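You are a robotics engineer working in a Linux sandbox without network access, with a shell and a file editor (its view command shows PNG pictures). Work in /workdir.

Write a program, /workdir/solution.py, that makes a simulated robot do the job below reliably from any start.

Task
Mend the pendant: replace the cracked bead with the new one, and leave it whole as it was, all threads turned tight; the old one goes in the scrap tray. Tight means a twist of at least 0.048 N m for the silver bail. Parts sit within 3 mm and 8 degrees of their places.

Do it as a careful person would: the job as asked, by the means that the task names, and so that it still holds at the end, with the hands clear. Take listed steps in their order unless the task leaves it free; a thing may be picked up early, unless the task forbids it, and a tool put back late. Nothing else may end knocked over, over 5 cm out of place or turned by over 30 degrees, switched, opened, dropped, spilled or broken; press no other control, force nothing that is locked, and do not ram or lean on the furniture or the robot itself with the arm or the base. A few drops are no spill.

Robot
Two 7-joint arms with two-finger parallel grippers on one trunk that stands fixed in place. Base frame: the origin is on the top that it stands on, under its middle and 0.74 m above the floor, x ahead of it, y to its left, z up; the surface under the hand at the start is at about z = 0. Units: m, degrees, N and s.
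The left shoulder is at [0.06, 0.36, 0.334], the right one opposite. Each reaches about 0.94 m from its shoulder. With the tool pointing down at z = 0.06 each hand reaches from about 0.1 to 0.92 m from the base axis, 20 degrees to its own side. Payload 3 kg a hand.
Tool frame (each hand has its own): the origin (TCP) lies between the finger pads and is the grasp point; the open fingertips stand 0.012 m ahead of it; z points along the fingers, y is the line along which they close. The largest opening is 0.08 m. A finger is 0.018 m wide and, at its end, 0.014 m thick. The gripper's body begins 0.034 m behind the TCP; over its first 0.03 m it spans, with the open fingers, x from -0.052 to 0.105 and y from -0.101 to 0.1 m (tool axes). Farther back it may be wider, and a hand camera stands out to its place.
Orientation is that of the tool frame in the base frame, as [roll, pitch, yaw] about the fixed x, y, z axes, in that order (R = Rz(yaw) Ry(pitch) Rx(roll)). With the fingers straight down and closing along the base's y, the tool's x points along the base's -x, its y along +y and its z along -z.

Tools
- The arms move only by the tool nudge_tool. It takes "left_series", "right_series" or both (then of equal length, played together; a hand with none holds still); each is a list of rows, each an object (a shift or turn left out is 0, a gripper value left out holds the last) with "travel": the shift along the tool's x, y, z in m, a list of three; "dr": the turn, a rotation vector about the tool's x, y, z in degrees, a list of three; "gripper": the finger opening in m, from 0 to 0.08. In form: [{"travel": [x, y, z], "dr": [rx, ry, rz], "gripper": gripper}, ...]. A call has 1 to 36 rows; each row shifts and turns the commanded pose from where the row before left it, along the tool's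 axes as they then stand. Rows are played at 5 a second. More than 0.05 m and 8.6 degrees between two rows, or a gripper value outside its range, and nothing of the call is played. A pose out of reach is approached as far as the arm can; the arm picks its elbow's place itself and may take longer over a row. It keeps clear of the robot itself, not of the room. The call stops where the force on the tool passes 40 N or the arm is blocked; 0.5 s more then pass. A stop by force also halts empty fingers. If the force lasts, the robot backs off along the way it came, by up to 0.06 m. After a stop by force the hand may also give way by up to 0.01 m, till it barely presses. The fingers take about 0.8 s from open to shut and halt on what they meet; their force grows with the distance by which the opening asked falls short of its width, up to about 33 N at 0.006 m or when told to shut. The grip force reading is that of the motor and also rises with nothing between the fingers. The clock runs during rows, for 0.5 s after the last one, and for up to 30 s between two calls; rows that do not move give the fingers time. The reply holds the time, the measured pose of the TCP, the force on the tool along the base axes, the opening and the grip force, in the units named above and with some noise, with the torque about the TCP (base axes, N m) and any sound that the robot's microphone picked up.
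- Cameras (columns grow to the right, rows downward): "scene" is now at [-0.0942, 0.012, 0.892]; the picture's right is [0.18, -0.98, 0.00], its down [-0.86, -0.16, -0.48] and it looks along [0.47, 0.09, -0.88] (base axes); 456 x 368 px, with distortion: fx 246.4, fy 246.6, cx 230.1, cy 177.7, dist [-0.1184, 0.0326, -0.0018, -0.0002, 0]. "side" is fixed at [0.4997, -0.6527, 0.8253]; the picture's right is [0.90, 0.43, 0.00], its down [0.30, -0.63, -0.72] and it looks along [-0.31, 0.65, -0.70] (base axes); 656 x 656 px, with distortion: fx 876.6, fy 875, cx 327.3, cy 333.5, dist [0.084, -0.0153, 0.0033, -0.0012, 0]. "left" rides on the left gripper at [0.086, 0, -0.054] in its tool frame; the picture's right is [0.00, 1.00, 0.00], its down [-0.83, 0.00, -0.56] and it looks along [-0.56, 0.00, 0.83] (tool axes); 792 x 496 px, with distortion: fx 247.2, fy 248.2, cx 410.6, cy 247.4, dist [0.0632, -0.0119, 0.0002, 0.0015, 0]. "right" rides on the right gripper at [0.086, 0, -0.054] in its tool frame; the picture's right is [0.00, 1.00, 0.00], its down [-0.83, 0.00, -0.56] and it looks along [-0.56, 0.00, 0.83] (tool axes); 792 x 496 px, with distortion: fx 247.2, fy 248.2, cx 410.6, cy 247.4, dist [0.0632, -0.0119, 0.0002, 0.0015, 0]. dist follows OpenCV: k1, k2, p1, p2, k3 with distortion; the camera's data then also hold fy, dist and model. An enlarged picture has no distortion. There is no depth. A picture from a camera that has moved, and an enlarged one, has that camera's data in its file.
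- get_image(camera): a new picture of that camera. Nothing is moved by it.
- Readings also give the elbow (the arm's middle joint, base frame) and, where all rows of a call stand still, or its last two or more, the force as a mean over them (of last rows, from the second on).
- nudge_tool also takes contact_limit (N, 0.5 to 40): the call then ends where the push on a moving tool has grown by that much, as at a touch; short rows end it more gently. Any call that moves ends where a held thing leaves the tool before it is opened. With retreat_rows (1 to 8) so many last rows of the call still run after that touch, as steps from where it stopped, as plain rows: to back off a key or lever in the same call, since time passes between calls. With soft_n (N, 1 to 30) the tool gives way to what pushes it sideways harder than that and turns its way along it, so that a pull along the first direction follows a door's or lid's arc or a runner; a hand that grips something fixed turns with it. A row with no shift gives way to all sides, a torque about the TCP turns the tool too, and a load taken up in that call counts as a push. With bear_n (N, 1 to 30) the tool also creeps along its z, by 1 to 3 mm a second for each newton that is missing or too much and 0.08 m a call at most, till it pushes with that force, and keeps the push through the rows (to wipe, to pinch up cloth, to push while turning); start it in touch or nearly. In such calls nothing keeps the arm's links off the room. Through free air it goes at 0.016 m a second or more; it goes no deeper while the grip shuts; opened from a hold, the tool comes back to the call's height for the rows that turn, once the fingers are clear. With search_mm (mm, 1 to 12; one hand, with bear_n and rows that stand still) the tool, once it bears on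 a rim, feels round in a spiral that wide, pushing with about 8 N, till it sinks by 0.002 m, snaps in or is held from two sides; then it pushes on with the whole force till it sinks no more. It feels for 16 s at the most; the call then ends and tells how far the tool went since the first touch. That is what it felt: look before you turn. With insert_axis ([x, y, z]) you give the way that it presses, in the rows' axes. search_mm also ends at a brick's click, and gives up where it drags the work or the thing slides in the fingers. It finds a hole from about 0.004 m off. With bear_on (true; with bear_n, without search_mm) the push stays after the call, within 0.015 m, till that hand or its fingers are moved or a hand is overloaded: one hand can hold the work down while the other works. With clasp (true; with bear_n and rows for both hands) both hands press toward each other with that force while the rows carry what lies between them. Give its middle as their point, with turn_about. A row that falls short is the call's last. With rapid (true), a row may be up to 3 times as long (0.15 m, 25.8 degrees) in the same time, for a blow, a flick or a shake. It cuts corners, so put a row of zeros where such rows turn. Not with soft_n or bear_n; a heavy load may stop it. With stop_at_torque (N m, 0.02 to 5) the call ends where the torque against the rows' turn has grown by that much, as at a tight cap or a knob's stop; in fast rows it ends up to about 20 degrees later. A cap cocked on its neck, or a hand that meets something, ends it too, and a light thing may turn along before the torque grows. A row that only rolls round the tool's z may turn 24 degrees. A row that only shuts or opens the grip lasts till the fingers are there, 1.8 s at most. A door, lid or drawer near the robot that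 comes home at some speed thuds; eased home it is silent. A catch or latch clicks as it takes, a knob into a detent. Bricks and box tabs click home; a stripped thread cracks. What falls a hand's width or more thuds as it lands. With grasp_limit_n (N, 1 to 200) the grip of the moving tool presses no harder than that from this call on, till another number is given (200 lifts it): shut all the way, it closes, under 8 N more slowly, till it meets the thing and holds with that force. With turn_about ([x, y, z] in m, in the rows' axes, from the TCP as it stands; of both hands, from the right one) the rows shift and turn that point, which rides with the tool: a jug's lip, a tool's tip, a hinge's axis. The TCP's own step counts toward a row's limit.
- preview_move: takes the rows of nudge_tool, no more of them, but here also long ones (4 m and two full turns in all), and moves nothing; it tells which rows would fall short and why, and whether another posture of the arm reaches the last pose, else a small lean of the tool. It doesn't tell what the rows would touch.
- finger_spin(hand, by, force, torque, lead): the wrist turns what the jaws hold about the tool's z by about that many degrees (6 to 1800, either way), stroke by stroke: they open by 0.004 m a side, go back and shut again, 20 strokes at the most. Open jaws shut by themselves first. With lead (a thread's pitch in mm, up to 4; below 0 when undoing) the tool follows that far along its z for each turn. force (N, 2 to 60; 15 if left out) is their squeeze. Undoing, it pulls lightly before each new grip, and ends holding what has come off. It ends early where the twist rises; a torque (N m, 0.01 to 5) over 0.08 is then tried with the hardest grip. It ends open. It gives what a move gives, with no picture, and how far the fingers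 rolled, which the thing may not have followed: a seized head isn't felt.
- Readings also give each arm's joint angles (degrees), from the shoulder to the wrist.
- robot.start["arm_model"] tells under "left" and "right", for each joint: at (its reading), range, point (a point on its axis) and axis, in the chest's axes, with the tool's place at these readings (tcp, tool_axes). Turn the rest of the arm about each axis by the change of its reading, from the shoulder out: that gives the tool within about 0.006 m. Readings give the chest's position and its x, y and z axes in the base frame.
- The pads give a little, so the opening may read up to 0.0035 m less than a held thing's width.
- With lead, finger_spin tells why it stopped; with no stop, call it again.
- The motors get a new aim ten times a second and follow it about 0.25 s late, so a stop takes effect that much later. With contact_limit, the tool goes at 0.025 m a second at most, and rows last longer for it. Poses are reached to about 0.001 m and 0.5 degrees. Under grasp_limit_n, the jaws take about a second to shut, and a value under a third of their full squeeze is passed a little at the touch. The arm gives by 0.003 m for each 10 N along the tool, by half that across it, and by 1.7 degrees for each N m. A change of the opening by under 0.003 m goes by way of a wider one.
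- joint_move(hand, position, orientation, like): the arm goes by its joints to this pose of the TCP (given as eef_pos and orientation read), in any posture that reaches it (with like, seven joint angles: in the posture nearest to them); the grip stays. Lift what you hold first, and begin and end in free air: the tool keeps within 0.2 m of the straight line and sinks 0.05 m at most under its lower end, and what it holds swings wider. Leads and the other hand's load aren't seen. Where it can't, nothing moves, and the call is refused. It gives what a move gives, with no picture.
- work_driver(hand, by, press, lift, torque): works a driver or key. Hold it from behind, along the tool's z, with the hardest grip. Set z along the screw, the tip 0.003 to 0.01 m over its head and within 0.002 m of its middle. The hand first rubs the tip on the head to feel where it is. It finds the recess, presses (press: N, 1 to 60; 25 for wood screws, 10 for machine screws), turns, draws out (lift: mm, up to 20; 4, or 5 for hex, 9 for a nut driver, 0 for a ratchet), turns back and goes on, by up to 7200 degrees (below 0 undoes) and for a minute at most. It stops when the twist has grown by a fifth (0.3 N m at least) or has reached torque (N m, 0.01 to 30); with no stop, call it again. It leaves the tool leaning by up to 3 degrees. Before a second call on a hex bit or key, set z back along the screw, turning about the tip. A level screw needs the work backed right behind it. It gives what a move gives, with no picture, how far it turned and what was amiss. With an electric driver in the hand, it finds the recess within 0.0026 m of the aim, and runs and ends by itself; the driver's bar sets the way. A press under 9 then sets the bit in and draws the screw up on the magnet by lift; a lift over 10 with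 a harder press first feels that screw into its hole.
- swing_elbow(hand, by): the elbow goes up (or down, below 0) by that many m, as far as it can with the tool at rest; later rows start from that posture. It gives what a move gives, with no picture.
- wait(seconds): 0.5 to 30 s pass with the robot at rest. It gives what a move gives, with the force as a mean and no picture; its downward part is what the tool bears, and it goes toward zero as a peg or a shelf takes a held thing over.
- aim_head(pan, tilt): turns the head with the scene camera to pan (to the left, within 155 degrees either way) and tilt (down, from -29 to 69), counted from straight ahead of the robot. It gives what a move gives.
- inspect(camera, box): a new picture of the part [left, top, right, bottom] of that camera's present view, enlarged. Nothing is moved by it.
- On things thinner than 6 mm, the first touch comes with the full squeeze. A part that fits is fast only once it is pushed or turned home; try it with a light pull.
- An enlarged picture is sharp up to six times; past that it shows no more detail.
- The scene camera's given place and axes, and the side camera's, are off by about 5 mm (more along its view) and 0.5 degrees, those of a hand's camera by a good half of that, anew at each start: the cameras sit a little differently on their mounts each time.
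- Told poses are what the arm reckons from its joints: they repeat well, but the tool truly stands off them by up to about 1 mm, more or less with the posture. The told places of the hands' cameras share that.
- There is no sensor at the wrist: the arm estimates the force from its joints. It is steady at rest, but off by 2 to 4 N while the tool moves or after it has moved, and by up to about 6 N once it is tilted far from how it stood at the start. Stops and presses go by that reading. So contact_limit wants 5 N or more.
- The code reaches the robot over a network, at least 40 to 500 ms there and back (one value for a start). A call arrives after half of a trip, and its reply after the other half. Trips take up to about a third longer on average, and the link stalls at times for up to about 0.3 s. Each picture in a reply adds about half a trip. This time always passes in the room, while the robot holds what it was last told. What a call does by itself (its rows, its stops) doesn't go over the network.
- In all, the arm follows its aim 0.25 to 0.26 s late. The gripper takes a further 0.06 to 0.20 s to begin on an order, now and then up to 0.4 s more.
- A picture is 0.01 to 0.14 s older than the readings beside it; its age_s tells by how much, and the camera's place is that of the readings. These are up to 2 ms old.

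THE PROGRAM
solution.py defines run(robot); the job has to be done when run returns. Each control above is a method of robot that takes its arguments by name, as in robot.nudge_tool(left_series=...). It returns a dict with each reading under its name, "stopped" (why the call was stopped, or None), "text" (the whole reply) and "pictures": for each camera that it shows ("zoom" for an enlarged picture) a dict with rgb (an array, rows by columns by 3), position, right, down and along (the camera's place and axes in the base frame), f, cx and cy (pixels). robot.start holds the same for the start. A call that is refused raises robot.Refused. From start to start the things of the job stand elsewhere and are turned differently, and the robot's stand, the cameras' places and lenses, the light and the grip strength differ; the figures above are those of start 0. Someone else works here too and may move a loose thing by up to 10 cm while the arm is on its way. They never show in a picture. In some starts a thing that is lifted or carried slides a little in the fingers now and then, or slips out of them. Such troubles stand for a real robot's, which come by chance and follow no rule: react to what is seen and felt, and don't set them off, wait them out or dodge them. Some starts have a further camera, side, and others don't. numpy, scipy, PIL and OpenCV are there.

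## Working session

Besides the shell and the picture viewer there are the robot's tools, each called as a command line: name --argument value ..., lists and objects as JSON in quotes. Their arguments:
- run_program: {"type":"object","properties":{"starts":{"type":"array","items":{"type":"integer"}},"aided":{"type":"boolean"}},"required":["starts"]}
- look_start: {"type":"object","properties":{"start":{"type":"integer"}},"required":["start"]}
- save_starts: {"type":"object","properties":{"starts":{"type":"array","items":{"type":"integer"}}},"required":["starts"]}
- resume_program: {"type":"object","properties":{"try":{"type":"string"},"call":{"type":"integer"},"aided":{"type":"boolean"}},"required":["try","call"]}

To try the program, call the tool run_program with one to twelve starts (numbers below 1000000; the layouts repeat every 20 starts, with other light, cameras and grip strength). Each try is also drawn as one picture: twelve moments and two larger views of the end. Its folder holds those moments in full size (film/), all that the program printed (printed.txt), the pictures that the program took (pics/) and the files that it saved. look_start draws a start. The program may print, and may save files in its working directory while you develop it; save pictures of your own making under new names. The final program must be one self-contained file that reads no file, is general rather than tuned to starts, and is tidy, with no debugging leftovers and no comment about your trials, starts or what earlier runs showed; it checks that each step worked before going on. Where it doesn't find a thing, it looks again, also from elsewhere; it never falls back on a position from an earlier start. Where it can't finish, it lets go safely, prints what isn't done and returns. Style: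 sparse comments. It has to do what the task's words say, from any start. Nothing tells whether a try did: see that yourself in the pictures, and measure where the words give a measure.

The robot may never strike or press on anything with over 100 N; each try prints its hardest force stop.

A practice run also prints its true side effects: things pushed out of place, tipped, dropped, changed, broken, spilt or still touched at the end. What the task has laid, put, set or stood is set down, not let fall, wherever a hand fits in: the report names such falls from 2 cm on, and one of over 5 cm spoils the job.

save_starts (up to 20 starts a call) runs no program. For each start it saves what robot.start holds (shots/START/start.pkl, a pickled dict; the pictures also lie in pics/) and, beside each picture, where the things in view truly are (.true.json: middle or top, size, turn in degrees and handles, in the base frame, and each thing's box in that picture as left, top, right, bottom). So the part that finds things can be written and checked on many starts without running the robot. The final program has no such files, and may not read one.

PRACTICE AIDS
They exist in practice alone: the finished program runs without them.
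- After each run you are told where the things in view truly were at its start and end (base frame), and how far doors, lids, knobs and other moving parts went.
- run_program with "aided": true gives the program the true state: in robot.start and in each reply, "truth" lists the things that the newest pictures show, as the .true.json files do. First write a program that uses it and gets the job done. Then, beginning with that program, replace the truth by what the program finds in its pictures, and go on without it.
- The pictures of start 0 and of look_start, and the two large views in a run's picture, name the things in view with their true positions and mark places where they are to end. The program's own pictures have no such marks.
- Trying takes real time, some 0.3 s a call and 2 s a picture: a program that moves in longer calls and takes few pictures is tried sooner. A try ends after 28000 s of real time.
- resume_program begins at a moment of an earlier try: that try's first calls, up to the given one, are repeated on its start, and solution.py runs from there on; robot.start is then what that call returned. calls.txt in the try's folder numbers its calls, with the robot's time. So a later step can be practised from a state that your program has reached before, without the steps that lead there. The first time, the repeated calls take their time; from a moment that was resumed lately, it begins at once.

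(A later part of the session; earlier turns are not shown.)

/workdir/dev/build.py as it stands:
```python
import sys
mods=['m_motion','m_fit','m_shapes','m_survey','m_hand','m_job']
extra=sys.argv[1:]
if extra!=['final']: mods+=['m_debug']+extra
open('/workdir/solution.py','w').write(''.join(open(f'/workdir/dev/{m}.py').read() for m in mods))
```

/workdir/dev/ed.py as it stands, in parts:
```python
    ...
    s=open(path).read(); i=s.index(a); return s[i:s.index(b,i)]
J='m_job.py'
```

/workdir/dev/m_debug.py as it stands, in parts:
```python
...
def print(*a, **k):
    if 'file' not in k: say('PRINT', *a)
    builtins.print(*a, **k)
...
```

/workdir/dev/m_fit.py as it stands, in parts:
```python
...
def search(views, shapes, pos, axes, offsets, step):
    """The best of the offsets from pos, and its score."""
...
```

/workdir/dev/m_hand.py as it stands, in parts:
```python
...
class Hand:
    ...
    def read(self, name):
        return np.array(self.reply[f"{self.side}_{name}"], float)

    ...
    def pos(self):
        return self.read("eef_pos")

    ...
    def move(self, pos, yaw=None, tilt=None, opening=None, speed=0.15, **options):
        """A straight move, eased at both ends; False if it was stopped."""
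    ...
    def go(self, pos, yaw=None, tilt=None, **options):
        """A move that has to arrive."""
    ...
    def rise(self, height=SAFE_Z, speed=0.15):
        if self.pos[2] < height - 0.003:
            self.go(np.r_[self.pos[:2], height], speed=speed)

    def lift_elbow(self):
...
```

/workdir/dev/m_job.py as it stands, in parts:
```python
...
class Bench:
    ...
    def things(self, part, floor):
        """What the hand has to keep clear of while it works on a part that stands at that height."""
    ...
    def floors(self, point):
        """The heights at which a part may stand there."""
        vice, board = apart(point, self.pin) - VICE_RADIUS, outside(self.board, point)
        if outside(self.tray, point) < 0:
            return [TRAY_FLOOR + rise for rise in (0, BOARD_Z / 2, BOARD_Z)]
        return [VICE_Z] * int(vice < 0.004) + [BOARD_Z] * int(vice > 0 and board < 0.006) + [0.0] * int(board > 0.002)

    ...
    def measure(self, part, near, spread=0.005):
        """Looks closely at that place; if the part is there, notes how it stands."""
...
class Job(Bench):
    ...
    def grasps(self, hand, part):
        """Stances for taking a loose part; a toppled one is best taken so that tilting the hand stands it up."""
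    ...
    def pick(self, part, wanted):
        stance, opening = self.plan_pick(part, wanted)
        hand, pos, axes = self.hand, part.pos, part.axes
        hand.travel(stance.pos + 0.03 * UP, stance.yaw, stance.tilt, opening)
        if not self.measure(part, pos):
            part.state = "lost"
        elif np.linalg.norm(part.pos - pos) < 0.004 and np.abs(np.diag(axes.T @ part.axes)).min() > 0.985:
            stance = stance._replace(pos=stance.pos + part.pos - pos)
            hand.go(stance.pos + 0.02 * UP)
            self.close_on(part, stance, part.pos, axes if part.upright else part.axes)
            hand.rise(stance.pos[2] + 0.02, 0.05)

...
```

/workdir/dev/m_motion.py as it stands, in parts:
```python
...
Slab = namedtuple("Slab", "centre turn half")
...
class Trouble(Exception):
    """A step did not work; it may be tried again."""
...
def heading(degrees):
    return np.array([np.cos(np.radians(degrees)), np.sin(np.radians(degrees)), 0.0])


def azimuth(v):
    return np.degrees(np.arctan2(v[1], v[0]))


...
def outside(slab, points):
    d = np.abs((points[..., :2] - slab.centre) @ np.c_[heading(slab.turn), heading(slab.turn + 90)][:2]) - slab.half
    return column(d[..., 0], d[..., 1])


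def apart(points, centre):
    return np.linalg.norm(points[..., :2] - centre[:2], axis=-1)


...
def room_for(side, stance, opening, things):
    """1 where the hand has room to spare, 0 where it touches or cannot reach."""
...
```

```bash
cd /workdir/dev; python - <<'E'
s=open('m_hand.py').read()
old='''        if self.pos[2] < height - 0.003:
            self.go(np.r_[self.pos[:2], height], speed=speed)
'''
new='''        """Straight up; where that is out of reach, slanting toward the hub."""
        for slant in (0, 0, 0.01, 0.02):
            aim = np.r_[self.pos[:2], height] + slant * heading(azimuth(self.hub - self.pos))
            if self.pos[2] < height - 0.003 and not self.move(aim, speed=speed):
                raise Trouble(f"the {self.side} hand {self.reply['stopped']}")
        if self.pos[2] < height - 0.003:
            raise Trouble(f"the {self.side} hand cannot rise")
'''
assert s.count(old)==1
open('m_hand.py','w').write(s.replace(old,new))
s=open('m_job.py').read()
old='''        if not self.measure(part, pos):
            part.state = "lost"
        elif'''
new='''        if not self.measure(part, pos):
            part.state = "lost"
            self.failed.append(stance)
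        elif'''
assert s.count(old)==1
open('m_job.py','w').write(s.replace(old,new))
E
python build.py
```

```text
(no output)
```

run_program --starts '[40,111,112,114,115,116,117,118,119,120,121,124]'

```text
start 40: the program ran to its end; ended at 627 s after 231 calls; force stops 0; side effects: none; picture: runs/042_start40/film.png
truly, at the start (base frame, m): white bead middle [0.21, -0.02, 0.065], turned -90.0 degrees; purple bead middle [0.21, -0.02, 0.076], turned -90.0 degrees; new bead middle [0.169, -0.175, 0.016], turned 171.0 degrees; amber bead middle [0.21, -0.02, 0.105], turned -90.0 degrees; black bead middle [0.21, -0.02, 0.117], turned -90.0 degrees; pink bead middle [0.21, -0.02, 0.128], turned -90.0 degrees; silver bail middle [0.21, -0.02, 0.145], turned -90.0 degrees; cracked bead middle [0.21, -0.02, 0.091], turned -90.0 degrees; scrap tray top [0.225, 0.12, 0.012], turned 90.0 degrees; pendant leaflet middle [0.507, -0.018, 0.133], turned -88.0 degrees; purple cloth middle [0.377, -0.473, 0.0], its own corners [[0.249, -0.343, 0.001], [0.245, -0.592, 0.001], [0.497, -0.599, 0.001], [0.501, -0.35, 0.002]], 100% lying open
truly, at the end (base frame, m): white bead middle [0.21, -0.019, 0.065], turned -90.0 degrees; purple bead middle [0.21, -0.019, 0.076], turned -90.0 degrees; new bead middle [0.209, -0.019, 0.091], turned 166.0 degrees; amber bead middle [0.209, -0.019, 0.105], turned -88.0 degrees; black bead middle [0.209, -0.019, 0.117], turned -46.0 degrees; pink bead middle [0.209, -0.019, 0.128], turned -87.0 degrees; silver bail middle [0.21, -0.019, 0.145], turned -93.0 degrees; cracked bead middle [0.231, 0.115, 0.02], turned -120.0 degrees; scrap tray top [0.225, 0.12, 0.012], turned 90.0 degrees; pendant leaflet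 middle [0.507, -0.018, 0.133], turned -88.0 degrees; scrap tray middle [0.225, 0.12, 0.017], turned -90.0 degrees; pendant vice middle [0.21, -0.019, 0.074], turned -90.0 degrees; blue work board middle [0.19, -0.02, 0.004], turned -90.0 degrees; purple cloth middle [0.377, -0.473, 0.0], its own corners [[0.249, -0.343, 0.001], [0.245, -0.592, 0.001], [0.497, -0.599, 0.001], [0.501, -0.35, 0.002]], 100% lying open
The pendant is mended.
sim 627.0

start 111: the program ran to its end; ended at 579 s after 226 calls; force stops 0; side effects: none; picture: runs/042_start111/film.png
truly, at the start (base frame, m): white bead middle [0.21, -0.02, 0.065], turned -90.0 degrees; purple bead middle [0.21, -0.02, 0.076], turned -90.0 degrees; new bead middle [0.304, -0.109, 0.008], turned 65.0 degrees; amber bead middle [0.21, -0.02, 0.105], turned -90.0 degrees; black bead middle [0.21, -0.02, 0.117], turned -90.0 degrees; pink bead middle [0.21, -0.02, 0.128], turned -90.0 degrees; silver bail middle [0.21, -0.02, 0.145], turned -90.0 degrees; cracked bead middle [0.21, -0.02, 0.091], turned -90.0 degrees; scrap tray top [0.225, 0.12, 0.012], turned 90.0 degrees; pendant leaflet middle [0.482, -0.026, 0.133], turned -103.0 degrees; purple cloth middle [0.377, -0.473, 0.0], its own corners [[0.249, -0.343, 0.001], [0.245, -0.592, 0.001], [0.497, -0.599, 0.001], [0.501, -0.35, 0.002]], 100% lying open; pendant vice middle [0.21, -0.02, 0.074], turned -90.0 degrees
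truly, at the end (base frame, m): white bead middle [0.21, -0.02, 0.065], turned -90.0 degrees; purple bead middle [0.21, -0.02, 0.076], turned -90.0 degrees; new bead middle [0.209, -0.02, 0.091], turned 79.0 degrees; amber bead middle [0.209, -0.02, 0.105], turned -93.0 degrees; black bead middle [0.21, -0.02, 0.117], turned -94.0 degrees; pink bead middle [0.209, -0.02, 0.128], turned -93.0 degrees; silver bail middle [0.21, -0.02, 0.145], turned -92.0 degrees; cracked bead middle [0.228, 0.124, 0.02], turned -66.0 degrees; scrap tray top [0.225, 0.12, 0.012], turned 90.0 degrees; pendant leaflet middle [0.482, -0.026, 0.133], turned -103.0 degrees; pendant vice middle [0.21, -0.02, 0.074], turned -90.0 degrees; blue work board middle [0.19, -0.02, 0.004], turned -90.0 degrees; scrap tray middle [0.225, 0.12, 0.017], turned -90.0 degrees
The pendant is mended.
sim 578.9

start 112: the program ran to its end; ended at 639 s after 248 calls; force stops 0; side effects: none; picture: runs/042_start112/film.png
truly, at the start (base frame, m): white bead middle [0.21, -0.02, 0.065], turned -90.0 degrees; purple bead middle [0.21, -0.02, 0.076], turned -90.0 degrees; new bead middle [0.286, -0.004, 0.016], turned -77.0 degrees; amber bead middle [0.21, -0.02, 0.105], turned -90.0 degrees; black bead middle [0.21, -0.02, 0.117], turned -90.0 degrees; pink bead middle [0.21, -0.02, 0.128], turned -90.0 degrees; silver bail middle [0.21, -0.02, 0.145], turned -90.0 degrees; cracked bead middle [0.21, -0.02, 0.091], turned -90.0 degrees; scrap tray top [0.225, 0.12, 0.012], turned 90.0 degrees; pendant leaflet middle [0.504, -0.013, 0.133], turned -74.0 degrees
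truly, at the end (base frame, m): white bead middle [0.21, -0.02, 0.065], turned -90.0 degrees; purple bead middle [0.21, -0.02, 0.076], turned -90.0 degrees; new bead middle [0.21, -0.019, 0.091], turned -91.0 degrees; amber bead middle [0.21, -0.02, 0.105], turned -92.0 degrees; black bead middle [0.21, -0.019, 0.117], turned -30.0 degrees; pink bead middle [0.21, -0.019, 0.128], turned -92.0 degrees; silver bail middle [0.21, -0.02, 0.145], turned -93.0 degrees; cracked bead middle [0.23, 0.126, 0.02], turned -58.0 degrees; scrap tray top [0.225, 0.12, 0.012], turned 90.0 degrees; pendant leaflet middle [0.504, -0.013, 0.133], turned -74.0 degrees; pendant vice middle [0.21, -0.02, 0.074], turned -90.0 degrees; blue work board middle [0.19, -0.02, 0.004], turned -90.0 degrees; scrap tray middle [0.225, 0.12, 0.017], turned -90.0 degrees
The pendant is mended.
sim 639.1

start 114: the program ran to its end; ended at 597 s after 229 calls; force stops 0; side effects: none; picture: runs/042_start114/film.png
truly, at the start (base frame, m): purple bead middle [0.21, -0.02, 0.076], turned -90.0 degrees; new bead middle [0.256, -0.116, 0.016], turned -45.0 degrees; amber bead middle [0.21, -0.02, 0.105], turned -90.0 degrees; black bead middle [0.21, -0.02, 0.117], turned -90.0 degrees; pink bead middle [0.21, -0.02, 0.128], turned -90.0 degrees; silver bail middle [0.21, -0.02, 0.145], turned -90.0 degrees; cracked bead middle [0.21, -0.02, 0.091], turned -90.0 degrees; scrap tray top [0.225, 0.12, 0.012], turned 90.0 degrees; pendant leaflet middle [0.501, -0.007, 0.133], turned -108.0 degrees; purple cloth middle [0.377, -0.474, 0.0], its own corners [[0.249, -0.343, 0.001], [0.244, -0.592, 0.001], [0.497, -0.599, 0.001], [0.501, -0.35, 0.002]], 100% lying open
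truly, at the end (base frame, m): purple bead middle [0.209, -0.02, 0.076], turned -90.0 degrees; new bead middle [0.21, -0.02, 0.091], turned -93.0 degrees; amber bead middle [0.209, -0.02, 0.105], turned 17.0 degrees; black bead middle [0.209, -0.02, 0.117], turned -94.0 degrees; pink bead middle [0.209, -0.02, 0.128], turned -92.0 degrees; silver bail middle [0.209, -0.02, 0.145], turned -91.0 degrees; cracked bead middle [0.23, 0.12, 0.02], turned -104.0 degrees; scrap tray top [0.225, 0.12, 0.012], turned 90.0 degrees; pendant leaflet middle [0.501, -0.007, 0.133], turned -108.0 degrees; pendant vice middle [0.209, -0.02, 0.074], turned -90.0 degrees; blue work board middle [0.19, -0.02, 0.004], turned -90.0 degrees; scrap tray middle [0.225, 0.12, 0.017], turned -90.0 degrees
The pendant is mended.
sim 596.4

start 115: the program ran to its end; ended at 647 s after 262 calls; force stops 0; side effects: none; picture: runs/042_start115/film.png
truly, at the start (base frame, m): white bead middle [0.21, 0.08, 0.065], turned -90.0 degrees; purple bead middle [0.21, 0.08, 0.076], turned -90.0 degrees; new bead middle [0.287, 0.076, 0.016], turned -164.0 degrees; amber bead middle [0.21, 0.08, 0.105], turned -90.0 degrees; black bead middle [0.21, 0.08, 0.117], turned -90.0 degrees; pink bead middle [0.21, 0.08, 0.128], turned -90.0 degrees; silver bail middle [0.21, 0.08, 0.145], turned -90.0 degrees; cracked bead middle [0.21, 0.08, 0.091], turned -90.0 degrees; scrap tray top [0.202, -0.075, 0.012], turned -53.0 degrees; pendant leaflet middle [0.507, 0.077, 0.133], turned -99.0 degrees
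truly, at the end (base frame, m): white bead middle [0.21, 0.08, 0.065], turned -90.0 degrees; purple bead middle [0.21, 0.08, 0.076], turned -90.0 degrees; new bead middle [0.211, 0.08, 0.091], turned 179.0 degrees; amber bead middle [0.211, 0.08, 0.105], turned -93.0 degrees; black bead middle [0.211, 0.08, 0.117], turned -93.0 degrees; pink bead middle [0.211, 0.08, 0.128], turned -95.0 degrees; silver bail middle [0.21, 0.08, 0.145], turned -91.0 degrees; cracked bead middle [0.207, -0.073, 0.02], turned -75.0 degrees; scrap tray top [0.202, -0.075, 0.012], turned -53.0 degrees; pendant leaflet middle [0.507, 0.077, 0.133], turned -99.0 degrees; scrap tray middle [0.202, -0.075, 0.017], turned 127.0 degrees; pendant vice middle [0.21, 0.08, 0.074], turned -90.0 degrees; blue work board middle [0.19, 0.08, 0.004], turned -90.0 degrees
The pendant is mended.
sim 646.9

start 116: the program ran to its end; ended at 612 s after 245 calls; force stops 0; side effects: none; picture: runs/042_start116/film.png
truly, at the start (base frame, m): purple bead middle [0.21, -0.02, 0.076], turned -90.0 degrees; new bead middle [0.123, -0.039, 0.016], turned -178.0 degrees; amber bead middle [0.21, -0.02, 0.105], turned -90.0 degrees; black bead middle [0.21, -0.02, 0.117], turned -90.0 degrees; pink bead middle [0.21, -0.02, 0.128], turned -90.0 degrees; silver bail middle [0.21, -0.02, 0.145], turned -90.0 degrees; cracked bead middle [0.21, -0.02, 0.091], turned -90.0 degrees; scrap tray top [0.225, 0.12, 0.012], turned 90.0 degrees; pendant leaflet middle [0.512, -0.034, 0.133], turned -82.0 degrees; purple cloth middle [0.377, -0.474, 0.0], its own corners [[0.249, -0.343, 0.001], [0.244, -0.592, 0.001], [0.497, -0.599, 0.001], [0.501, -0.35, 0.002]], 100% lying open
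truly, at the end (base frame, m): purple bead middle [0.21, -0.02, 0.076], turned -91.0 degrees; new bead middle [0.21, -0.02, 0.091], turned 178.0 degrees; amber bead middle [0.21, -0.02, 0.105], turned -92.0 degrees; black bead middle [0.21, -0.02, 0.117], turned -93.0 degrees; pink bead middle [0.21, -0.02, 0.128], turned -92.0 degrees; silver bail middle [0.21, -0.02, 0.145], turned -91.0 degrees; cracked bead middle [0.232, 0.124, 0.02], turned -66.0 degrees; scrap tray top [0.225, 0.12, 0.012], turned 90.0 degrees; pendant leaflet middle [0.512, -0.034, 0.133], turned -82.0 degrees; pendant vice middle [0.21, -0.02, 0.074], turned -91.0 degrees; blue work board middle [0.19, -0.02, 0.004], turned -90.0 degrees; scrap tray middle [0.225, 0.12, 0.017], turned -90.0 degrees
The pendant is mended.
sim 612.4

start 117: the program ran to its end; ended at 626 s after 251 calls; force stops 0; side effects: none; picture: runs/042_start117/film.png
truly, at the start (base frame, m): white bead middle [0.21, -0.02, 0.065], turned -90.0 degrees; purple bead middle [0.21, -0.02, 0.076], turned -90.0 degrees; new bead middle [0.217, -0.101, 0.016], turned 100.0 degrees; amber bead middle [0.21, -0.02, 0.105], turned -90.0 degrees; black bead middle [0.21, -0.02, 0.117], turned -90.0 degrees; pink bead middle [0.21, -0.02, 0.128], turned -90.0 degrees; silver bail middle [0.21, -0.02, 0.145], turned -90.0 degrees; cracked bead middle [0.21, -0.02, 0.091], turned -90.0 degrees; scrap tray top [0.225, 0.12, 0.012], turned 90.0 degrees; pendant leaflet middle [0.5, 0.006, 0.133], turned -76.0 degrees
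truly, at the end (base frame, m): white bead middle [0.211, -0.021, 0.065], turned -90.0 degrees; purple bead middle [0.211, -0.021, 0.076], turned -90.0 degrees; new bead middle [0.211, -0.02, 0.091], turned 131.0 degrees; amber bead middle [0.211, -0.02, 0.105], turned -89.0 degrees; black bead middle [0.211, -0.02, 0.117], turned -84.0 degrees; pink bead middle [0.211, -0.02, 0.128], turned 1.0 degrees; silver bail middle [0.211, -0.02, 0.145], turned -107.0 degrees; cracked bead middle [0.231, 0.115, 0.02], turned -121.0 degrees; scrap tray top [0.225, 0.12, 0.012], turned 90.0 degrees; pendant leaflet middle [0.5, 0.006, 0.133], turned -76.0 degrees; scrap tray middle [0.225, 0.12, 0.017], turned -90.0 degrees; pendant vice middle [0.211, -0.02, 0.074], turned -90.0 degrees; blue work board middle [0.19, -0.02, 0.004], turned -90.0 degrees; purple cloth middle [0.377, -0.474, 0.0], its own corners [[0.249, -0.343, 0.001], [0.244, -0.592, 0.001], [0.497, -0.599, 0.001], [0.501, -0.35, 0.002]], 100% lying open
The pendant is mended.
sim 625.9

start 118: the program ran to its end; ended at 560 s after 221 calls; force stops 0; side effects: none; picture: runs/042_start118/film.png
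truly, at the start (base frame, m): white bead middle [0.21, -0.02, 0.065], turned -90.0 degrees; purple bead middle [0.21, -0.02, 0.076], turned -90.0 degrees; new bead middle [0.253, -0.167, 0.016], turned -152.0 degrees; amber bead middle [0.21, -0.02, 0.105], turned -90.0 degrees; black bead middle [0.21, -0.02, 0.117], turned -90.0 degrees; pink bead middle [0.21, -0.02, 0.128], turned -90.0 degrees; silver bail middle [0.21, -0.02, 0.145], turned -90.0 degrees; cracked bead middle [0.21, -0.02, 0.091], turned -90.0 degrees; scrap tray top [0.225, 0.12, 0.012], turned 90.0 degrees; pendant leaflet middle [0.481, 0.06, 0.133], turned -81.0 degrees; purple cloth middle [0.377, -0.474, 0.0], its own corners [[0.249, -0.343, 0.001], [0.244, -0.592, 0.001], [0.497, -0.599, 0.001], [0.501, -0.35, 0.002]], 100% lying open
truly, at the end (base frame, m): white bead middle [0.21, -0.02, 0.065], turned -90.0 degrees; purple bead middle [0.21, -0.02, 0.076], turned -90.0 degrees; new bead middle [0.21, -0.019, 0.091], turned -151.0 degrees; amber bead middle [0.21, -0.019, 0.105], turned -89.0 degrees; black bead middle [0.21, -0.019, 0.117], turned -89.0 degrees; pink bead middle [0.21, -0.02, 0.128], turned -89.0 degrees; silver bail middle [0.21, -0.02, 0.145], turned -92.0 degrees; cracked bead middle [0.23, 0.118, 0.02], turned -119.0 degrees; scrap tray top [0.225, 0.12, 0.012], turned 90.0 degrees; pendant leaflet middle [0.481, 0.06, 0.133], turned -81.0 degrees; scrap tray middle [0.225, 0.12, 0.017], turned -90.0 degrees; pendant vice middle [0.21, -0.02, 0.074], turned -90.0 degrees; blue work board middle [0.19, -0.02, 0.004], turned -90.0 degrees; purple cloth middle [0.377, -0.474, 0.0], its own corners [[0.249, -0.343, 0.001], [0.244, -0.592, 0.001], [0.497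, -0.599, 0.001], [0.501, -0.35, 0.002]], 100% lying open
The pendant is mended.
sim 560.1

start 119: the program ran to its end; ended at 620 s after 247 calls; force stops 0; side effects: none; picture: runs/042_start119/film.png
truly, at the start (base frame, m): purple bead middle [0.21, 0.08, 0.076], turned -90.0 degrees; new bead middle [0.203, -0.112, 0.016], turned -21.0 degrees; amber bead middle [0.21, 0.08, 0.105], turned -90.0 degrees; black bead middle [0.21, 0.08, 0.117], turned -90.0 degrees; pink bead middle [0.21, 0.08, 0.128], turned -90.0 degrees; silver bail middle [0.21, 0.08, 0.145], turned -90.0 degrees; cracked bead middle [0.21, 0.08, 0.091], turned -90.0 degrees; scrap tray top [0.225, 0.22, 0.012], turned 90.0 degrees; pendant leaflet middle [0.487, 0.131, 0.133], turned -76.0 degrees
truly, at the end (base frame, m): purple bead middle [0.21, 0.08, 0.076], turned -90.0 degrees; new bead middle [0.21, 0.081, 0.091], turned -65.0 degrees; amber bead middle [0.21, 0.08, 0.105], turned -92.0 degrees; black bead middle [0.21, 0.08, 0.117], turned -92.0 degrees; pink bead middle [0.21, 0.08, 0.128], turned -92.0 degrees; silver bail middle [0.21, 0.08, 0.145], turned -90.0 degrees; cracked bead middle [0.229, 0.22, 0.02], turned -108.0 degrees; scrap tray top [0.225, 0.22, 0.012], turned 90.0 degrees; pendant leaflet middle [0.487, 0.131, 0.133], turned -76.0 degrees; pendant vice middle [0.21, 0.08, 0.074], turned -90.0 degrees; blue work board middle [0.19, 0.08, 0.004], turned -90.0 degrees
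The pendant is mended.
sim 619.9

start 120: the program ran to its end; ended at 556 s after 230 calls; force stops 0; side effects: none; picture: runs/042_start120/film.png
truly, at the start (base frame, m): white bead middle [0.21, -0.02, 0.065], turned -90.0 degrees; purple bead middle [0.21, -0.02, 0.076], turned -90.0 degrees; new bead middle [0.169, -0.175, 0.016], turned 171.0 degrees; amber bead middle [0.21, -0.02, 0.105], turned -90.0 degrees; black bead middle [0.21, -0.02, 0.117], turned -90.0 degrees; pink bead middle [0.21, -0.02, 0.128], turned -90.0 degrees; silver bail middle [0.21, -0.02, 0.145], turned -90.0 degrees; cracked bead middle [0.21, -0.02, 0.091], turned -90.0 degrees; scrap tray top [0.225, 0.12, 0.012], turned 90.0 degrees; pendant leaflet middle [0.507, -0.018, 0.133], turned -88.0 degrees; purple cloth middle [0.377, -0.473, 0.0], its own corners [[0.249, -0.343, 0.001], [0.245, -0.592, 0.001], [0.497, -0.599, 0.001], [0.501, -0.35, 0.002]], 100% lying open
truly, at the end (base frame, m): white bead middle [0.21, -0.02, 0.065], turned -90.0 degrees; purple bead middle [0.21, -0.02, 0.076], turned -90.0 degrees; new bead middle [0.209, -0.02, 0.091], turned 173.0 degrees; amber bead middle [0.209, -0.02, 0.105], turned -88.0 degrees; black bead middle [0.21, -0.02, 0.117], turned -156.0 degrees; pink bead middle [0.21, -0.019, 0.128], turned -88.0 degrees; silver bail middle [0.21, -0.02, 0.145], turned -91.0 degrees; cracked bead middle [0.227, 0.117, 0.02], turned -119.0 degrees; scrap tray top [0.225, 0.12, 0.012], turned 90.0 degrees; pendant leaflet middle [0.507, -0.018, 0.133], turned -88.0 degrees; scrap tray middle [0.225, 0.12, 0.017], turned -90.0 degrees; pendant vice middle [0.21, -0.02, 0.074], turned -90.0 degrees; blue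 work board middle [0.19, -0.02, 0.004], turned -90.0 degrees; purple cloth middle [0.377, -0.473, 0.0], its own corners [[0.249, -0.343, 0.001], [0.245, -0.592, 0.001], [0.497, -0.599, 0.001], [0.501, -0.35, 0.002]], 100% lying open
The pendant is mended.
sim 555.9

start 121: the program ran to its end; ended at 607 s after 238 calls; force stops 0; side effects: none; picture: runs/042_start121/film.png
truly, at the start (base frame, m): white bead middle [0.21, 0.08, 0.065], turned -90.0 degrees; purple bead middle [0.21, 0.08, 0.076], turned -90.0 degrees; new bead middle [0.313, 0.039, 0.008], turned -154.0 degrees; amber bead middle [0.21, 0.08, 0.105], turned -90.0 degrees; black bead middle [0.21, 0.08, 0.117], turned -90.0 degrees; pink bead middle [0.21, 0.08, 0.128], turned -90.0 degrees; silver bail middle [0.21, 0.08, 0.145], turned -90.0 degrees; cracked bead middle [0.21, 0.08, 0.091], turned -90.0 degrees; scrap tray top [0.225, 0.22, 0.012], turned 90.0 degrees; pendant leaflet middle [0.492, 0.013, 0.133], turned -95.0 degrees
truly, at the end (base frame, m): white bead middle [0.21, 0.08, 0.065], turned -90.0 degrees; purple bead middle [0.21, 0.08, 0.076], turned -90.0 degrees; new bead middle [0.21, 0.081, 0.091], turned -163.0 degrees; amber bead middle [0.21, 0.08, 0.105], turned -94.0 degrees; black bead middle [0.209, 0.08, 0.117], turned -92.0 degrees; pink bead middle [0.21, 0.08, 0.128], turned -95.0 degrees; silver bail middle [0.21, 0.08, 0.145], turned -93.0 degrees; cracked bead middle [0.229, 0.22, 0.02], turned -109.0 degrees; scrap tray top [0.225, 0.221, 0.012], turned 90.0 degrees; pendant leaflet middle [0.492, 0.013, 0.133], turned -95.0 degrees; pendant vice middle [0.21, 0.08, 0.074], turned -90.0 degrees; blue work board middle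 [0.19, 0.08, 0.004], turned -90.0 degrees
The pendant is mended.
sim 606.5

start 124: the program ran to its end; ended at 689 s after 261 calls; force stops 0; side effects: none; picture: runs/042_start124/film.png
truly, at the start (base frame, m): white bead middle [0.21, -0.02, 0.065], turned -90.0 degrees; purple bead middle [0.21, -0.02, 0.076], turned -90.0 degrees; new bead middle [0.113, -0.012, 0.016], turned 138.0 degrees; amber bead middle [0.21, -0.02, 0.105], turned -90.0 degrees; black bead middle [0.21, -0.02, 0.117], turned -90.0 degrees; pink bead middle [0.21, -0.02, 0.128], turned -90.0 degrees; silver bail middle [0.21, -0.02, 0.145], turned -90.0 degrees; cracked bead middle [0.21, -0.02, 0.091], turned -90.0 degrees; scrap tray top [0.298, -0.145, 0.011], turned 102.0 degrees; pendant leaflet middle [0.512, -0.021, 0.133], turned -80.0 degrees; purple cloth middle [0.377, -0.473, 0.0], its own corners [[0.249, -0.343, 0.001], [0.245, -0.592, 0.001], [0.497, -0.599, 0.001], [0.501, -0.35, 0.002]], 100% lying open; scrap tray middle [0.298, -0.145, 0.016], turned -78.0 degrees
truly, at the end (base frame, m): white bead middle [0.21, -0.02, 0.065], turned -90.0 degrees; purple bead middle [0.21, -0.02, 0.076], turned -90.0 degrees; new bead middle [0.21, -0.02, 0.091], turned -159.0 degrees; amber bead middle [0.211, -0.02, 0.105], turned -53.0 degrees; black bead middle [0.211, -0.02, 0.117], turned -87.0 degrees; pink bead middle [0.21, -0.02, 0.128], turned -86.0 degrees; silver bail middle [0.21, -0.02, 0.145], turned -92.0 degrees; cracked bead middle [0.309, -0.149, 0.017], turned -111.0 degrees; scrap tray top [0.299, -0.145, 0.011], turned 102.0 degrees; pendant leaflet middle [0.512, -0.021, 0.133], turned -80.0 degrees; pendant vice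 middle [0.21, -0.02, 0.074], turned -90.0 degrees; scrap tray middle [0.3, -0.145, 0.016], turned -78.0 degrees; blue work board middle [0.19, -0.02, 0.004], turned -90.0 degrees; purple cloth middle [0.377, -0.473, 0.0], its own corners [[0.249, -0.343, 0.001], [0.245, -0.592, 0.001], [0.497, -0.599, 0.001], [0.501, -0.35, 0.002]], 100% lying open
black bead: the left hand stopped in row 7 (left hand): the held thing left the tool; the commanded pose is now the measured one
The pendant is mended.
sim 689.1
```

```bash
cd /workdir/dev; cp /workdir/solution.py sol_042.py; python odd.py 042 200; echo; grep -n "STEP bail" -A7 /workdir/runs/042_start117/log.txt | cut -c1-230 | tail -50
```

```text
== 042_start40
 269.6 lower short 2.1 [ 0.2651 -0.1806 0.0244] [0.1, -2.1, -0.4]
 392.1 measure black bead False fit [ 0.2672 -0.0896 0.0158] score 0.16 moved [3.3, 0.4, 0.0] n=37 up [0.07, 1.0, -0.0] [] ring 0.0
 392.1 STEP black bead lost -> pin
 398.1 STEP black bead loose -> pin
== 042_start111
 5.2 WIDE ELBOW right [-0.0091, -0.4848, 0.6278] [0.4495, -0.3403, 0.4099] [43.1, -37.2, -32.5]
 296.0 measure new bead True fit [ 0.3043 -0.1091 0.0080] score 0.71 moved [3.7, -0.1, 0.0] n=1 up [-0.0, 0.0, 1.0] [[-0.46, -0.34, -0.22], 1.7] ring 0.0
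== 042_start112
 354.1 lower short 33.9 [ 0.2101 -0.0194 0.1464] [-0.7, 1.3, 0.6]
 414.2 sits_well False fit [ 0.2084 -0.0204 0.1584] score 0.74 moved [-1.2, -0.1, -0.0] n=1 up [-0.0, -0.0, 1.0] [ 0.0000 -0.0000 0.0096] tcp [ 0.2097 -0.0202 0.1680]
 428.8 STEP pink bead loose -> pin
 445.5 STEP pink bead held -> pin
== 042_start114
 318.4 WIDE ELBOW right [0.048, -0.4469, 0.649] [0.2549, -0.1162, 0.1905] [65.7, -28.9, -17.8]
 387.0 lower short 25.6 [ 0.2098 -0.0195 0.1517] [-1.5, -0.8, -0.5]
 388.5 lower short 20.3 [ 0.2098 -0.0194 0.1464] [1.4, 1.1, -0.3]
== 042_start115
 258.9 lower short 6.4 [0.1147 0.0897 0.0274] [-0.2, -1.1, -1.6]
 261.6 measure amber bead True fit [0.1154 0.0900 0.0145] score 0.80 moved [-5.3, 0.2, 0.0] n=1 up [-0.0, -0.0, 1.0] [[0.65, -0.99, -0.28], 0.8] ring 0.0
 348.3 lower short 33.6 [0.2106 0.0801 0.1467] [0.3, 0.2, -0.6]
 375.7 sits_well False fit [0.2072 0.0798 0.1603] score 0.69 moved [-2.4, -0.8, -0.0] n=1 up [0.0, 0.0, 1.0] [-0.0004 -0.0000 0.0083] tcp [0.2092 0.0805 0.1686]
 387.9 STEP black bead loose -> pin
 402.5 STEP black bead held -> pin
 454.9 measure bail False fit [0.2690 0.1855 0.0170] score 0.05 moved [3.5, 4.4, -0.0] n=37 up [-0.12, -0.7, 0.71] [] ring 161.2
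 502.2 lower short 2.1 [0.2092 0.0793 0.1510] [0.3, 0.0, 1.1]
== 042_start116
 317.6 STEP new bead loose -> pin
 333.6 STEP new bead held -> pin
== 042_start117
 350.8 lower short 34.2 [ 0.2102 -0.0204 0.1466] [-0.7, 1.1, -1.0]
 382.7 lower short 26.4 [ 0.2102 -0.0203 0.1523] [-0.2, 1.6, -0.7]
 384.0 lower short 25.9 [ 0.2103 -0.0204 0.1518] [0.4, 1.7, -0.8]
 393.0 lower short 3.8 [ 0.2096 -0.0197 0.1297] [-2.4, 1.3, -1.5]
 450.5 lower short 2.3 [ 0.2110 -0.0206 0.1508] [-2.0, 2.9, -5.1]
 451.6 lower short 2.2 [ 0.2111 -0.0208 0.1507] [-2.3, 2.3, -0.2]
== 042_start118
 423.7 sits_well True fit [ 0.2106 -0.0199 0.1593] score 0.52 moved [0.6, -0.8, 0.0] n=1 up [0.0, -0.0, 1.0] [-0.0002 0.0000 0.0083] tcp [ 0.2102 -0.0194 0.1676]
== 042_start119
 154.3 WIDE ELBOW right [0.199, -0.452, 0.6151] [0.1917, -0.0372, 0.1914] [-59.0, 35.6, 119.8]
 155.9 WIDE ELBOW right [0.185, -0.455, 0.6198] [0.1905, -0.0453, 0.1889] [-63.2, 34.5, 123.2]
 229.1 lower short 2.1 [ 0.2649 -0.0899 0.0247] [-1.9, -0.1, 0.7]
 327.2 STEP new bead loose -> pin
 343.9 STEP new bead held -> pin
== 042_start120
 343.4 lower short 19.2 [ 0.2096 -0.0200 0.1320] [2.4, -1.1, 0.3]
== 042_start121
 310.4 measure new bead False fit [0.3090 0.0408 0.0110] score 0.06 moved [-3.1, 2.7, -0.0] n=37 up [0.76, 0.65, 0.0] [] ring 0.0
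 310.4 STEP new bead lost -> pin
 315.9 STEP new bead loose -> pin
 373.5 lower short 37.9 [0.2098 0.0812 0.1514] [-0.7, -0.9, -1.1]
 459.8 sits_well True fit [0.2096 0.0797 0.1605] score 0.52 moved [0.1, 0.2, 0.0] n=1 up [-0.0, 0.0, 1.0] [-0.0001 0.0000 0.0085] tcp [0.2095 0.0795 0.1690]
== 042_start124
 208.3 lower short 3.2 [ 0.2056 -0.1201 0.0251] [-0.6, 0.0, -1.0]
 229.1 nudge_tool {} [0.2103, -0.0203, 0.165] [-1.4, -1.6, -0.8] w 0.0003 rolled None | stopped in row 7 (left hand): the held thing left the tool; the commanded pose is now the
 229.1 PRINT black bead: the left hand stopped in row 7 (left hand): the held thing left the tool; the commanded pose is now the measured one
 234.9 STEP black bead lost -> loose
 237.6 measure black bead False fit [ 0.2150 -0.0233 0.1381] score 0.27 moved [4.4, -3.3, -1.6] n=12 up [0.64, 0.02, 0.77] [] ring 0.0
 243.3 STEP black bead pin -> loose
 344.4 choose left (array([ 0.1167, -0.0125, 0.0250]), -164, -15, 'room', 0.09)
 380.2 STEP new bead loose -> pin
 401.2 STEP new bead held -> pin

6:  10.2 STEP bail tight -> loose
7-  19.0   sight fit [ 0.2105 -0.0199  0.1394] score 0.61 moved [-0.5, 1.1, -2.6] n=1 up [0.0, 0.0, 1.0] None 
8-  19.0   bail 0.1393608856865289 [[0.23, -0.39, 0.27], 0.8] ring -90.1 vice yaw None
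9-  23.5   lower short 0.5 [ 0.2098 -0.0192  0.1479] [-0.2, 0.9, -0.5]
10-  95.7 finger_spin {'hand': 'left', 'by': -1800, 'force': 15, 'lead': -0.8} [0.2104, -0.0195, 0.1504] [-1.1, 0.5, -0.3] w 0.0228 rolled -950.0 | None
11:  95.7 STEP bail pin -> loose
12- 105.3   sight fit [ 0.2101 -0.0195  0.1417] score 0.63 moved [-0.4, 0.4, 0.4] n=1 up [0.0, 0.0, 1.0] None 
13- 105.3   bail 0.1417496032796119 [[0.23, -0.39, 0.34], 0.6] ring 139.3 vice yaw None
14- 110.0   lower short 0.4 [ 0.2099 -0.0197  0.1501] [-0.8, 1.5, -0.1]
15- 153.8 finger_spin {'hand': 'left', 'by': -1800, 'force': 15, 'lead': -0.8} [0.2097, -0.0201, 0.1566] [-0.1, 1.2, -1.5] w 0.0138 rolled -580.0 | it has come off its thread and is still held
16- 153.8   grasp bail w 0.0138 [-0.0000  0.0000  0.0090]
17: 155.1 STEP bail held -> loose
18- 155.1   choose left (array([ 0.2650, -0.1350,  0.0225]), -15, 0, 'room', 1.0)
19- 164.9   lower short -0.3 [ 0.2654 -0.1353  0.0222] [0.5, 1.7, -0.8]
20- 167.7   measure bail True fit [ 0.2657 -0.1352  0.0140] score 0.72 moved [1.1, -0.1, -0.0] n=1 up [-0.0, 0.0, 1.0] [[0.14, -0.33, 0.28], 0.6]  ring -50.3
21- 167.7 STEP pink bead pin -> loose
22- 177.6   sight fit [ 0.2103 -0.0196  0.1395] score 0.63 moved [0.3, -0.1, 0.1] n=1 up [0.0, -0.0, 1.0] None 
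23- 181.8   lower short 0.7 [ 0.2099 -0.0192  0.1372] [-1.0, 1.4, -0.5]
24- 184.3   grasp pink bead w 0.0128 [0.0001 0.0000 0.0096]
--
105: 427.3 STEP bail loose -> tight
106- 427.3   choose left (array([ 0.2657, -0.1352,  0.0220]), -14, 0, 'room', 1.0)
107- 433.9   measure bail True fit [ 0.2657 -0.1353  0.0140] score 0.73 moved [-0.0, -0.1, -0.0] n=1 up [-0.0, -0.0, 1.0] [[0.15, -0.33, 0.21], 0.8]  ring -50.0
108- 437.5   lower short -0.4 [ 0.2665 -0.1358  0.0216] [-1.9, 0.6, -0.9]
109- 440.0   grasp bail w 0.014 [0.0008 0.0000 0.0075]
110: 441.8 STEP bail held -> tight
111- 447.3   pin -54 fit [ 0.2106 -0.0195  0.1395] score 0.61 moved [0.1, -0.1, -0.0] n=1 up [0.0, 0.0, 1.0] None
112- 447.3   sits_well True fit [ 0.2092 -0.0178  0.1600] score 0.54 moved [-0.4, 0.8, -0.0] n=1 up [0.0, -0.0, 1.0] [0.0013 0.0001 0.0075]  tcp [ 0.2101 -0.0193  0.1675]
113- 450.5 nudge_tool {'contact_limit': 7} [0.211, -0.0206, 0.1508] [-2.0, 2.9, -5.1] w 0.0138 rolled None | stopped in row 4 (left hand): the force on the tool changed by as much as was asked; the c
114- 450.5   lower short 2.3 [ 0.2110 -0.0206  0.1508] [-2.0, 2.9, -5.1]
115- 451.6   lower short 2.2 [ 0.2111 -0.0208  0.1507] [-2.3, 2.3, -0.2]
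116- 492.9 finger_spin {'hand': 'left', 'by': 720, 'force': 22, 'lead': 0.8, 'torque': 0.07} [0.2113, -0.02, 0.1492] [-0.9, -0.3, -0.9] w 0.0228 rolled 720.0 | None
117: 492.9 STEP bail pin -> tight
118- 504.3   sight fit [ 0.2112 -0.0199  0.1412] score 0.63 moved [0.6, -0.4, -0.3] n=1 up [-0.0, 0.0, 1.0] None 
119- 504.3   bail 0.14118515611055227 [[0.24, -0.39, 0.33], 0.6] ring -90.3 vice yaw None
120- 508.8   lower short -0.4 [ 0.2107 -0.0198  0.1488] [-1.6, 1.9, 0.0]
121- 556.3 finger_spin {'hand': 'left', 'by': 770, 'force': 22, 'lead': 0.8, 'torque': 0.07} [0.2105, -0.0202, 0.1468] [-2.1, 1.1, -0.4] w 0.0232 rolled 722.0 | the twist at the wrist rose to the torque asked for
122- 574.6   sight fit [ 0.2113 -0.0201  0.1392] score 0.63 moved [0.1, -0.2, -2.3] n=1 up [-0.0, -0.0, 1.0] None 
123- 574.6   bail 0.13917820645348025 [[0.23, -0.4, 0.36], 0.6] ring -106.4 vice yaw None
124: 574.6 STEP bail pin -> tight
125- 584.5   sight fit [ 0.2112 -0.0200  0.1396] score 0.57 moved [-0.1, 0.1, -1.9] n=1 up [-0.0, -0.0, 1.0] None 
126- 584.5   bail 0.13959540645289154 [[0.24, -0.37, 0.31], 0.6] ring -106.5 vice yaw None
127- 589.5   lower short 0.5 [ 0.2116 -0.0203  0.1481] [-1.7, -0.7, -1.3]
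128- 601.1 finger_spin {'hand': 'left', 'by': 770, 'force': 22, 'lead': 0.8, 'torque': 0.07} [0.2116, -0.0201, 0.1479] [-1.2, 1.1, -1.6] w 0.0226 rolled 2.0 | the twist at the wrist rose to the torque asked for
129- 616.6   sight fit [ 0.2113 -0.0201  0.1392] score 0.63 moved [0.1, -0.0, -2.3] n=1 up [-0.0, -0.0, 1.0] None 
130- 616.6   bail 0.1391930971964775 [[0.23, -0.4, 0.42], 0.5] ring -107.1 vice yaw None
131- 621.2 survey board [ 0.1907 -0.0203] [0.0997 0.2002] tray [0.2267 0.1200] pin [ 0.2113 -0.0201  0.1395] leaf [ 0.4097 -0.0158]
```

View /workdir/runs/042_start117/film.png

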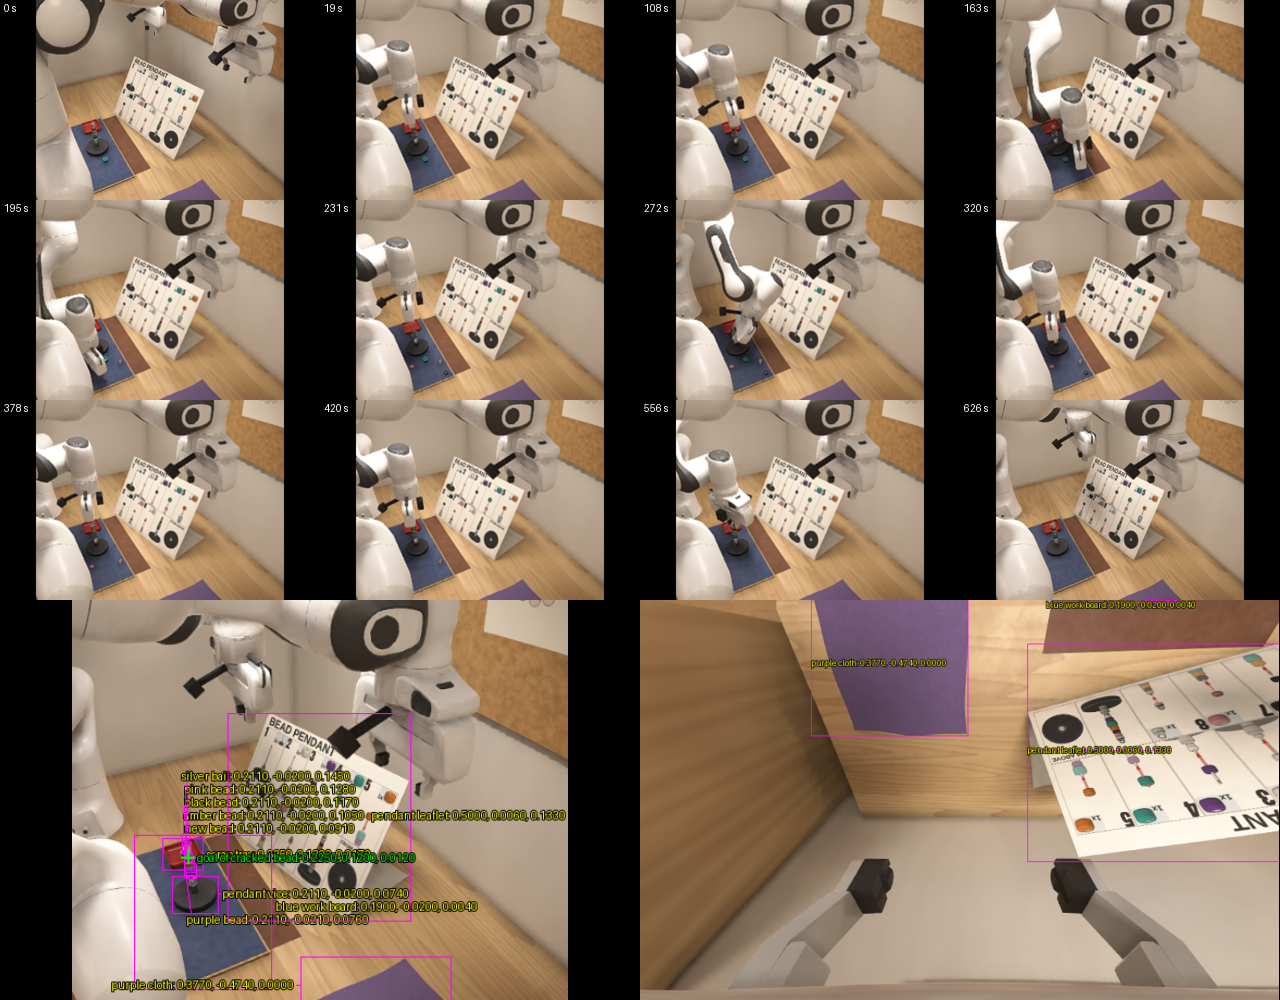

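```bash
cd /workdir/dev; cat > t23.py <<'E'
import sys, numpy as np
src=''.join(open(f'/workdir/dev/{m}.py').read() for m in ['m_motion','m_fit','m_shapes','m_survey','m_hand','m_job'])
exec(src)
from multiprocessing import Pool
class H:
    def __init__(s, side): s.side=side; s.sign=1 if side=='left' else -1
def job(Y, tray):
    j=Job.__new__(Job)
    globals()['Hand']=lambda r,s: H(s)
    Job.__init__(j,None)
    j.pin=np.array([.21,Y,.14]); j.board=Slab(np.array([.19,Y]),0,np.array([.1,.2])); j.tray=Slab(np.array(tray),0,np.full(2,.0375))
    j.leaflet=Slab(np.array([.40,Y]),0,np.array([0,.21]))
    for p in j.parts: p.state='lost'
    return j
def best(a):
    Y,tray,x,y=a
    j=job(Y,tray); p=j.new; fl=j.floors(np.array([x,y,0]))
    if not fl or apart(np.array([x,y]),j.pin)<.057 or outside(j.tray,np.array([x,y]))<.011: return -1
    p.pos=np.array([x,y,fl[0]+.008]); p.state='loose'
    th=j.things(p,fl[0]); r=0
    for spare in (.013,.007):
        for h in j.hands:
            for s,c in j.grasps(h,p):
                r=max(r,room_for(h.side,s,.022+spare,th))
                if r>.5: return r
    return r
if __name__=='__main__':
    with Pool(8) as P:
        xs=np.arange(.105,.122,.002); ys=np.arange(-.02,-.003,.004)
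        print('layout 4', xs.round(3))
        for y in ys: print(round(y,3), np.round(P.map(best,[(-.02,(.298,-.145),x,y) for x in xs]),2))
        for Y in (-.02,.08):
            xs=np.arange(.09,.38,.02); ys=np.arange(-.25,.26,.025)+Y
            R=np.array(P.map(best,[(Y,(.225,Y+.14),x,y) for x in xs for y in ys])).reshape(len(xs),-1)
            print('Y',Y, ys[[0,-1]])
            for x,r in zip(xs,R): print(round(x,2),' '.join('#' if v<0 else '0' if v==0 else '-' if v<.2 else '+' if v<.5 else '.' for v in r))
E
nproc; time timeout 550 python t23.py
```

```text
2
layout 4 [0.105 0.107 0.109 0.111 0.113 0.115 0.117 0.119 0.121]
-0.02 [0.14 0.31 0.35 0.38 0.4  0.38 0.46 0.46 0.45]
-0.016 [0.   0.   0.   0.28 0.42 0.46 0.43 0.35 0.34]
-0.012 [0.   0.   0.   0.25 0.25 0.32 0.34 0.43 0.41]
-0.008 [0.   0.   0.   0.24 0.18 0.22 0.19 0.26 0.31]
-0.004 [0.   0.   0.   0.24 0.23 0.22 0.26 0.35 0.39]
Y -0.02 [-0.27  0.23]
0.09 0 - . . . . . . . . 0 0 0 . . . . . . . +
0.11 0 - . . . . . . . . + + . . . . . . . . +
0.13 0 + . . . . . . . . . . . . . . . . . . +
0.15 - + . . . . . . . . + + . . . . . . . . .
0.17 + . . . . . . . + # # # . . . . . . . . .
0.19 . . . . . . . . # # # # # . # # # # . . .
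0.21 . . . . . . . . # # # # # . # # # # . . .
0.23 . . . . . . . . # # # # # . # # # # . . .
0.25 . . . . . . . . . # # # . . # # # # . . .
0.27 . . . . . . . . . . . . . . # # # # . . .
0.29 . . . . . . . . . . . . . . . . . . . . .
0.31 . . . . . . . . . . . . . . . . . . . . .
0.33 . . . . . . . . . . . . . . . . . . . . .
0.35 . . . . . . . . . . . . . . . . . . . . .
0.37 . . . . . . . . . . . . . . . . . . . . .
Y 0.08 [-0.17  0.33]
0.09 . . . . . . 0 0 0 . . . . . . . + 0 0 0 0
0.11 . . . . . . . . . . . . . . . . + - 0 0 0
0.13 . . . . . . . . . . . . . . . . . + 0 0 0
0.15 . . . . . . . . . . . . . . . . . + - 0 0
0.17 . . . . . . . . . # # # + . . + + + - 0 0
0.19 . . . . . . . . # # # # # . # # # # + - +
0.21 . . . . . . . . # # # # # . # # # # + - +
0.23 . . . . . . . . # # # # # . # # # # + + .
0.25 . . . . . . . . . # # # . . # # # # . . .
0.27 . . . . . . . . . . . . . . # # # # . . .
0.29 . . . . . . . . . . . . . . . . . . . . .
0.31 . . . . . . . . . . . . . . . . . . . . .
0.33 . . . . . . . . . . . . . . . . . . . . .
0.35 . . . . . . . . . . . . . . . . . . . . .
0.37 . . . . . . . . . . . . . . . . . . . . .
real	5m51.943s
user	10m50.526s
sys	0m0.262s
```

```bash
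cd /workdir; python - <<'E'
import glob,re
for f in sorted(glob.glob('runs/0[2-4]*/log.txt')):
    L=open(f).read().split('\n')
    last={}
    for i,l in enumerate(L):
        m=re.search(r'measure (\w+(?: bead)?) (True|False) fit \[ ?(\S+) +(\S+)',l)
        if not m: continue
        n=m[1]; p=(float(m[3]),float(m[4]))
        if m[2]=='True':
            if n in last and last[n][1] and ((p[0]-last[n][0][0])**2+(p[1]-last[n][0][1])**2)>.015**2: print(f.split('/')[1],n,last[n][0],'->',p)
            last[n]=(p,False)
        elif n in last and 'choose' in L[i-1]+L[i-2] and 'loose ->' in ''.join(L[max(i-6,0):i]): last[n]=(last[n][0],True)
E
```

```text
020_start10 new bead (0.2645, 0.0156) -> (0.2003, 0.0022)
020_start13 bail (0.1899, 0.0448) -> (0.1156, 0.0252)
020_start15 amber bead (0.114, 0.0902) -> (0.1564, 0.0222)
021_start24 new bead (0.2202, 0.0599) -> (0.2218, 0.1246)
021_start32 pink bead (0.2644, -0.0897) -> (0.2003, -0.1142)
022_start42 black bead (0.1162, -0.1054) -> (0.2107, -0.0682)
022_start43 bail (0.2377, -0.1349) -> (0.2639, -0.1846)
031_start100 new bead (0.1695, -0.1772) -> (0.1135, -0.1611)
031_start104 new bead (0.1148, -0.01) -> (0.1265, -0.071)
041_start40 new bead (0.1705, -0.1733) -> (0.1139, -0.1411)
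041_start51 black bead (0.2646, 0.0449) -> (0.1847, 0.062)
042_start115 bail (0.2639, 0.1789) -> (0.257, 0.2372)
042_start121 new bead (0.3149, 0.0387) -> (0.3436, -0.0401)
042_start40 black bead (0.266, -0.0907) -> (0.216, -0.1015)
```

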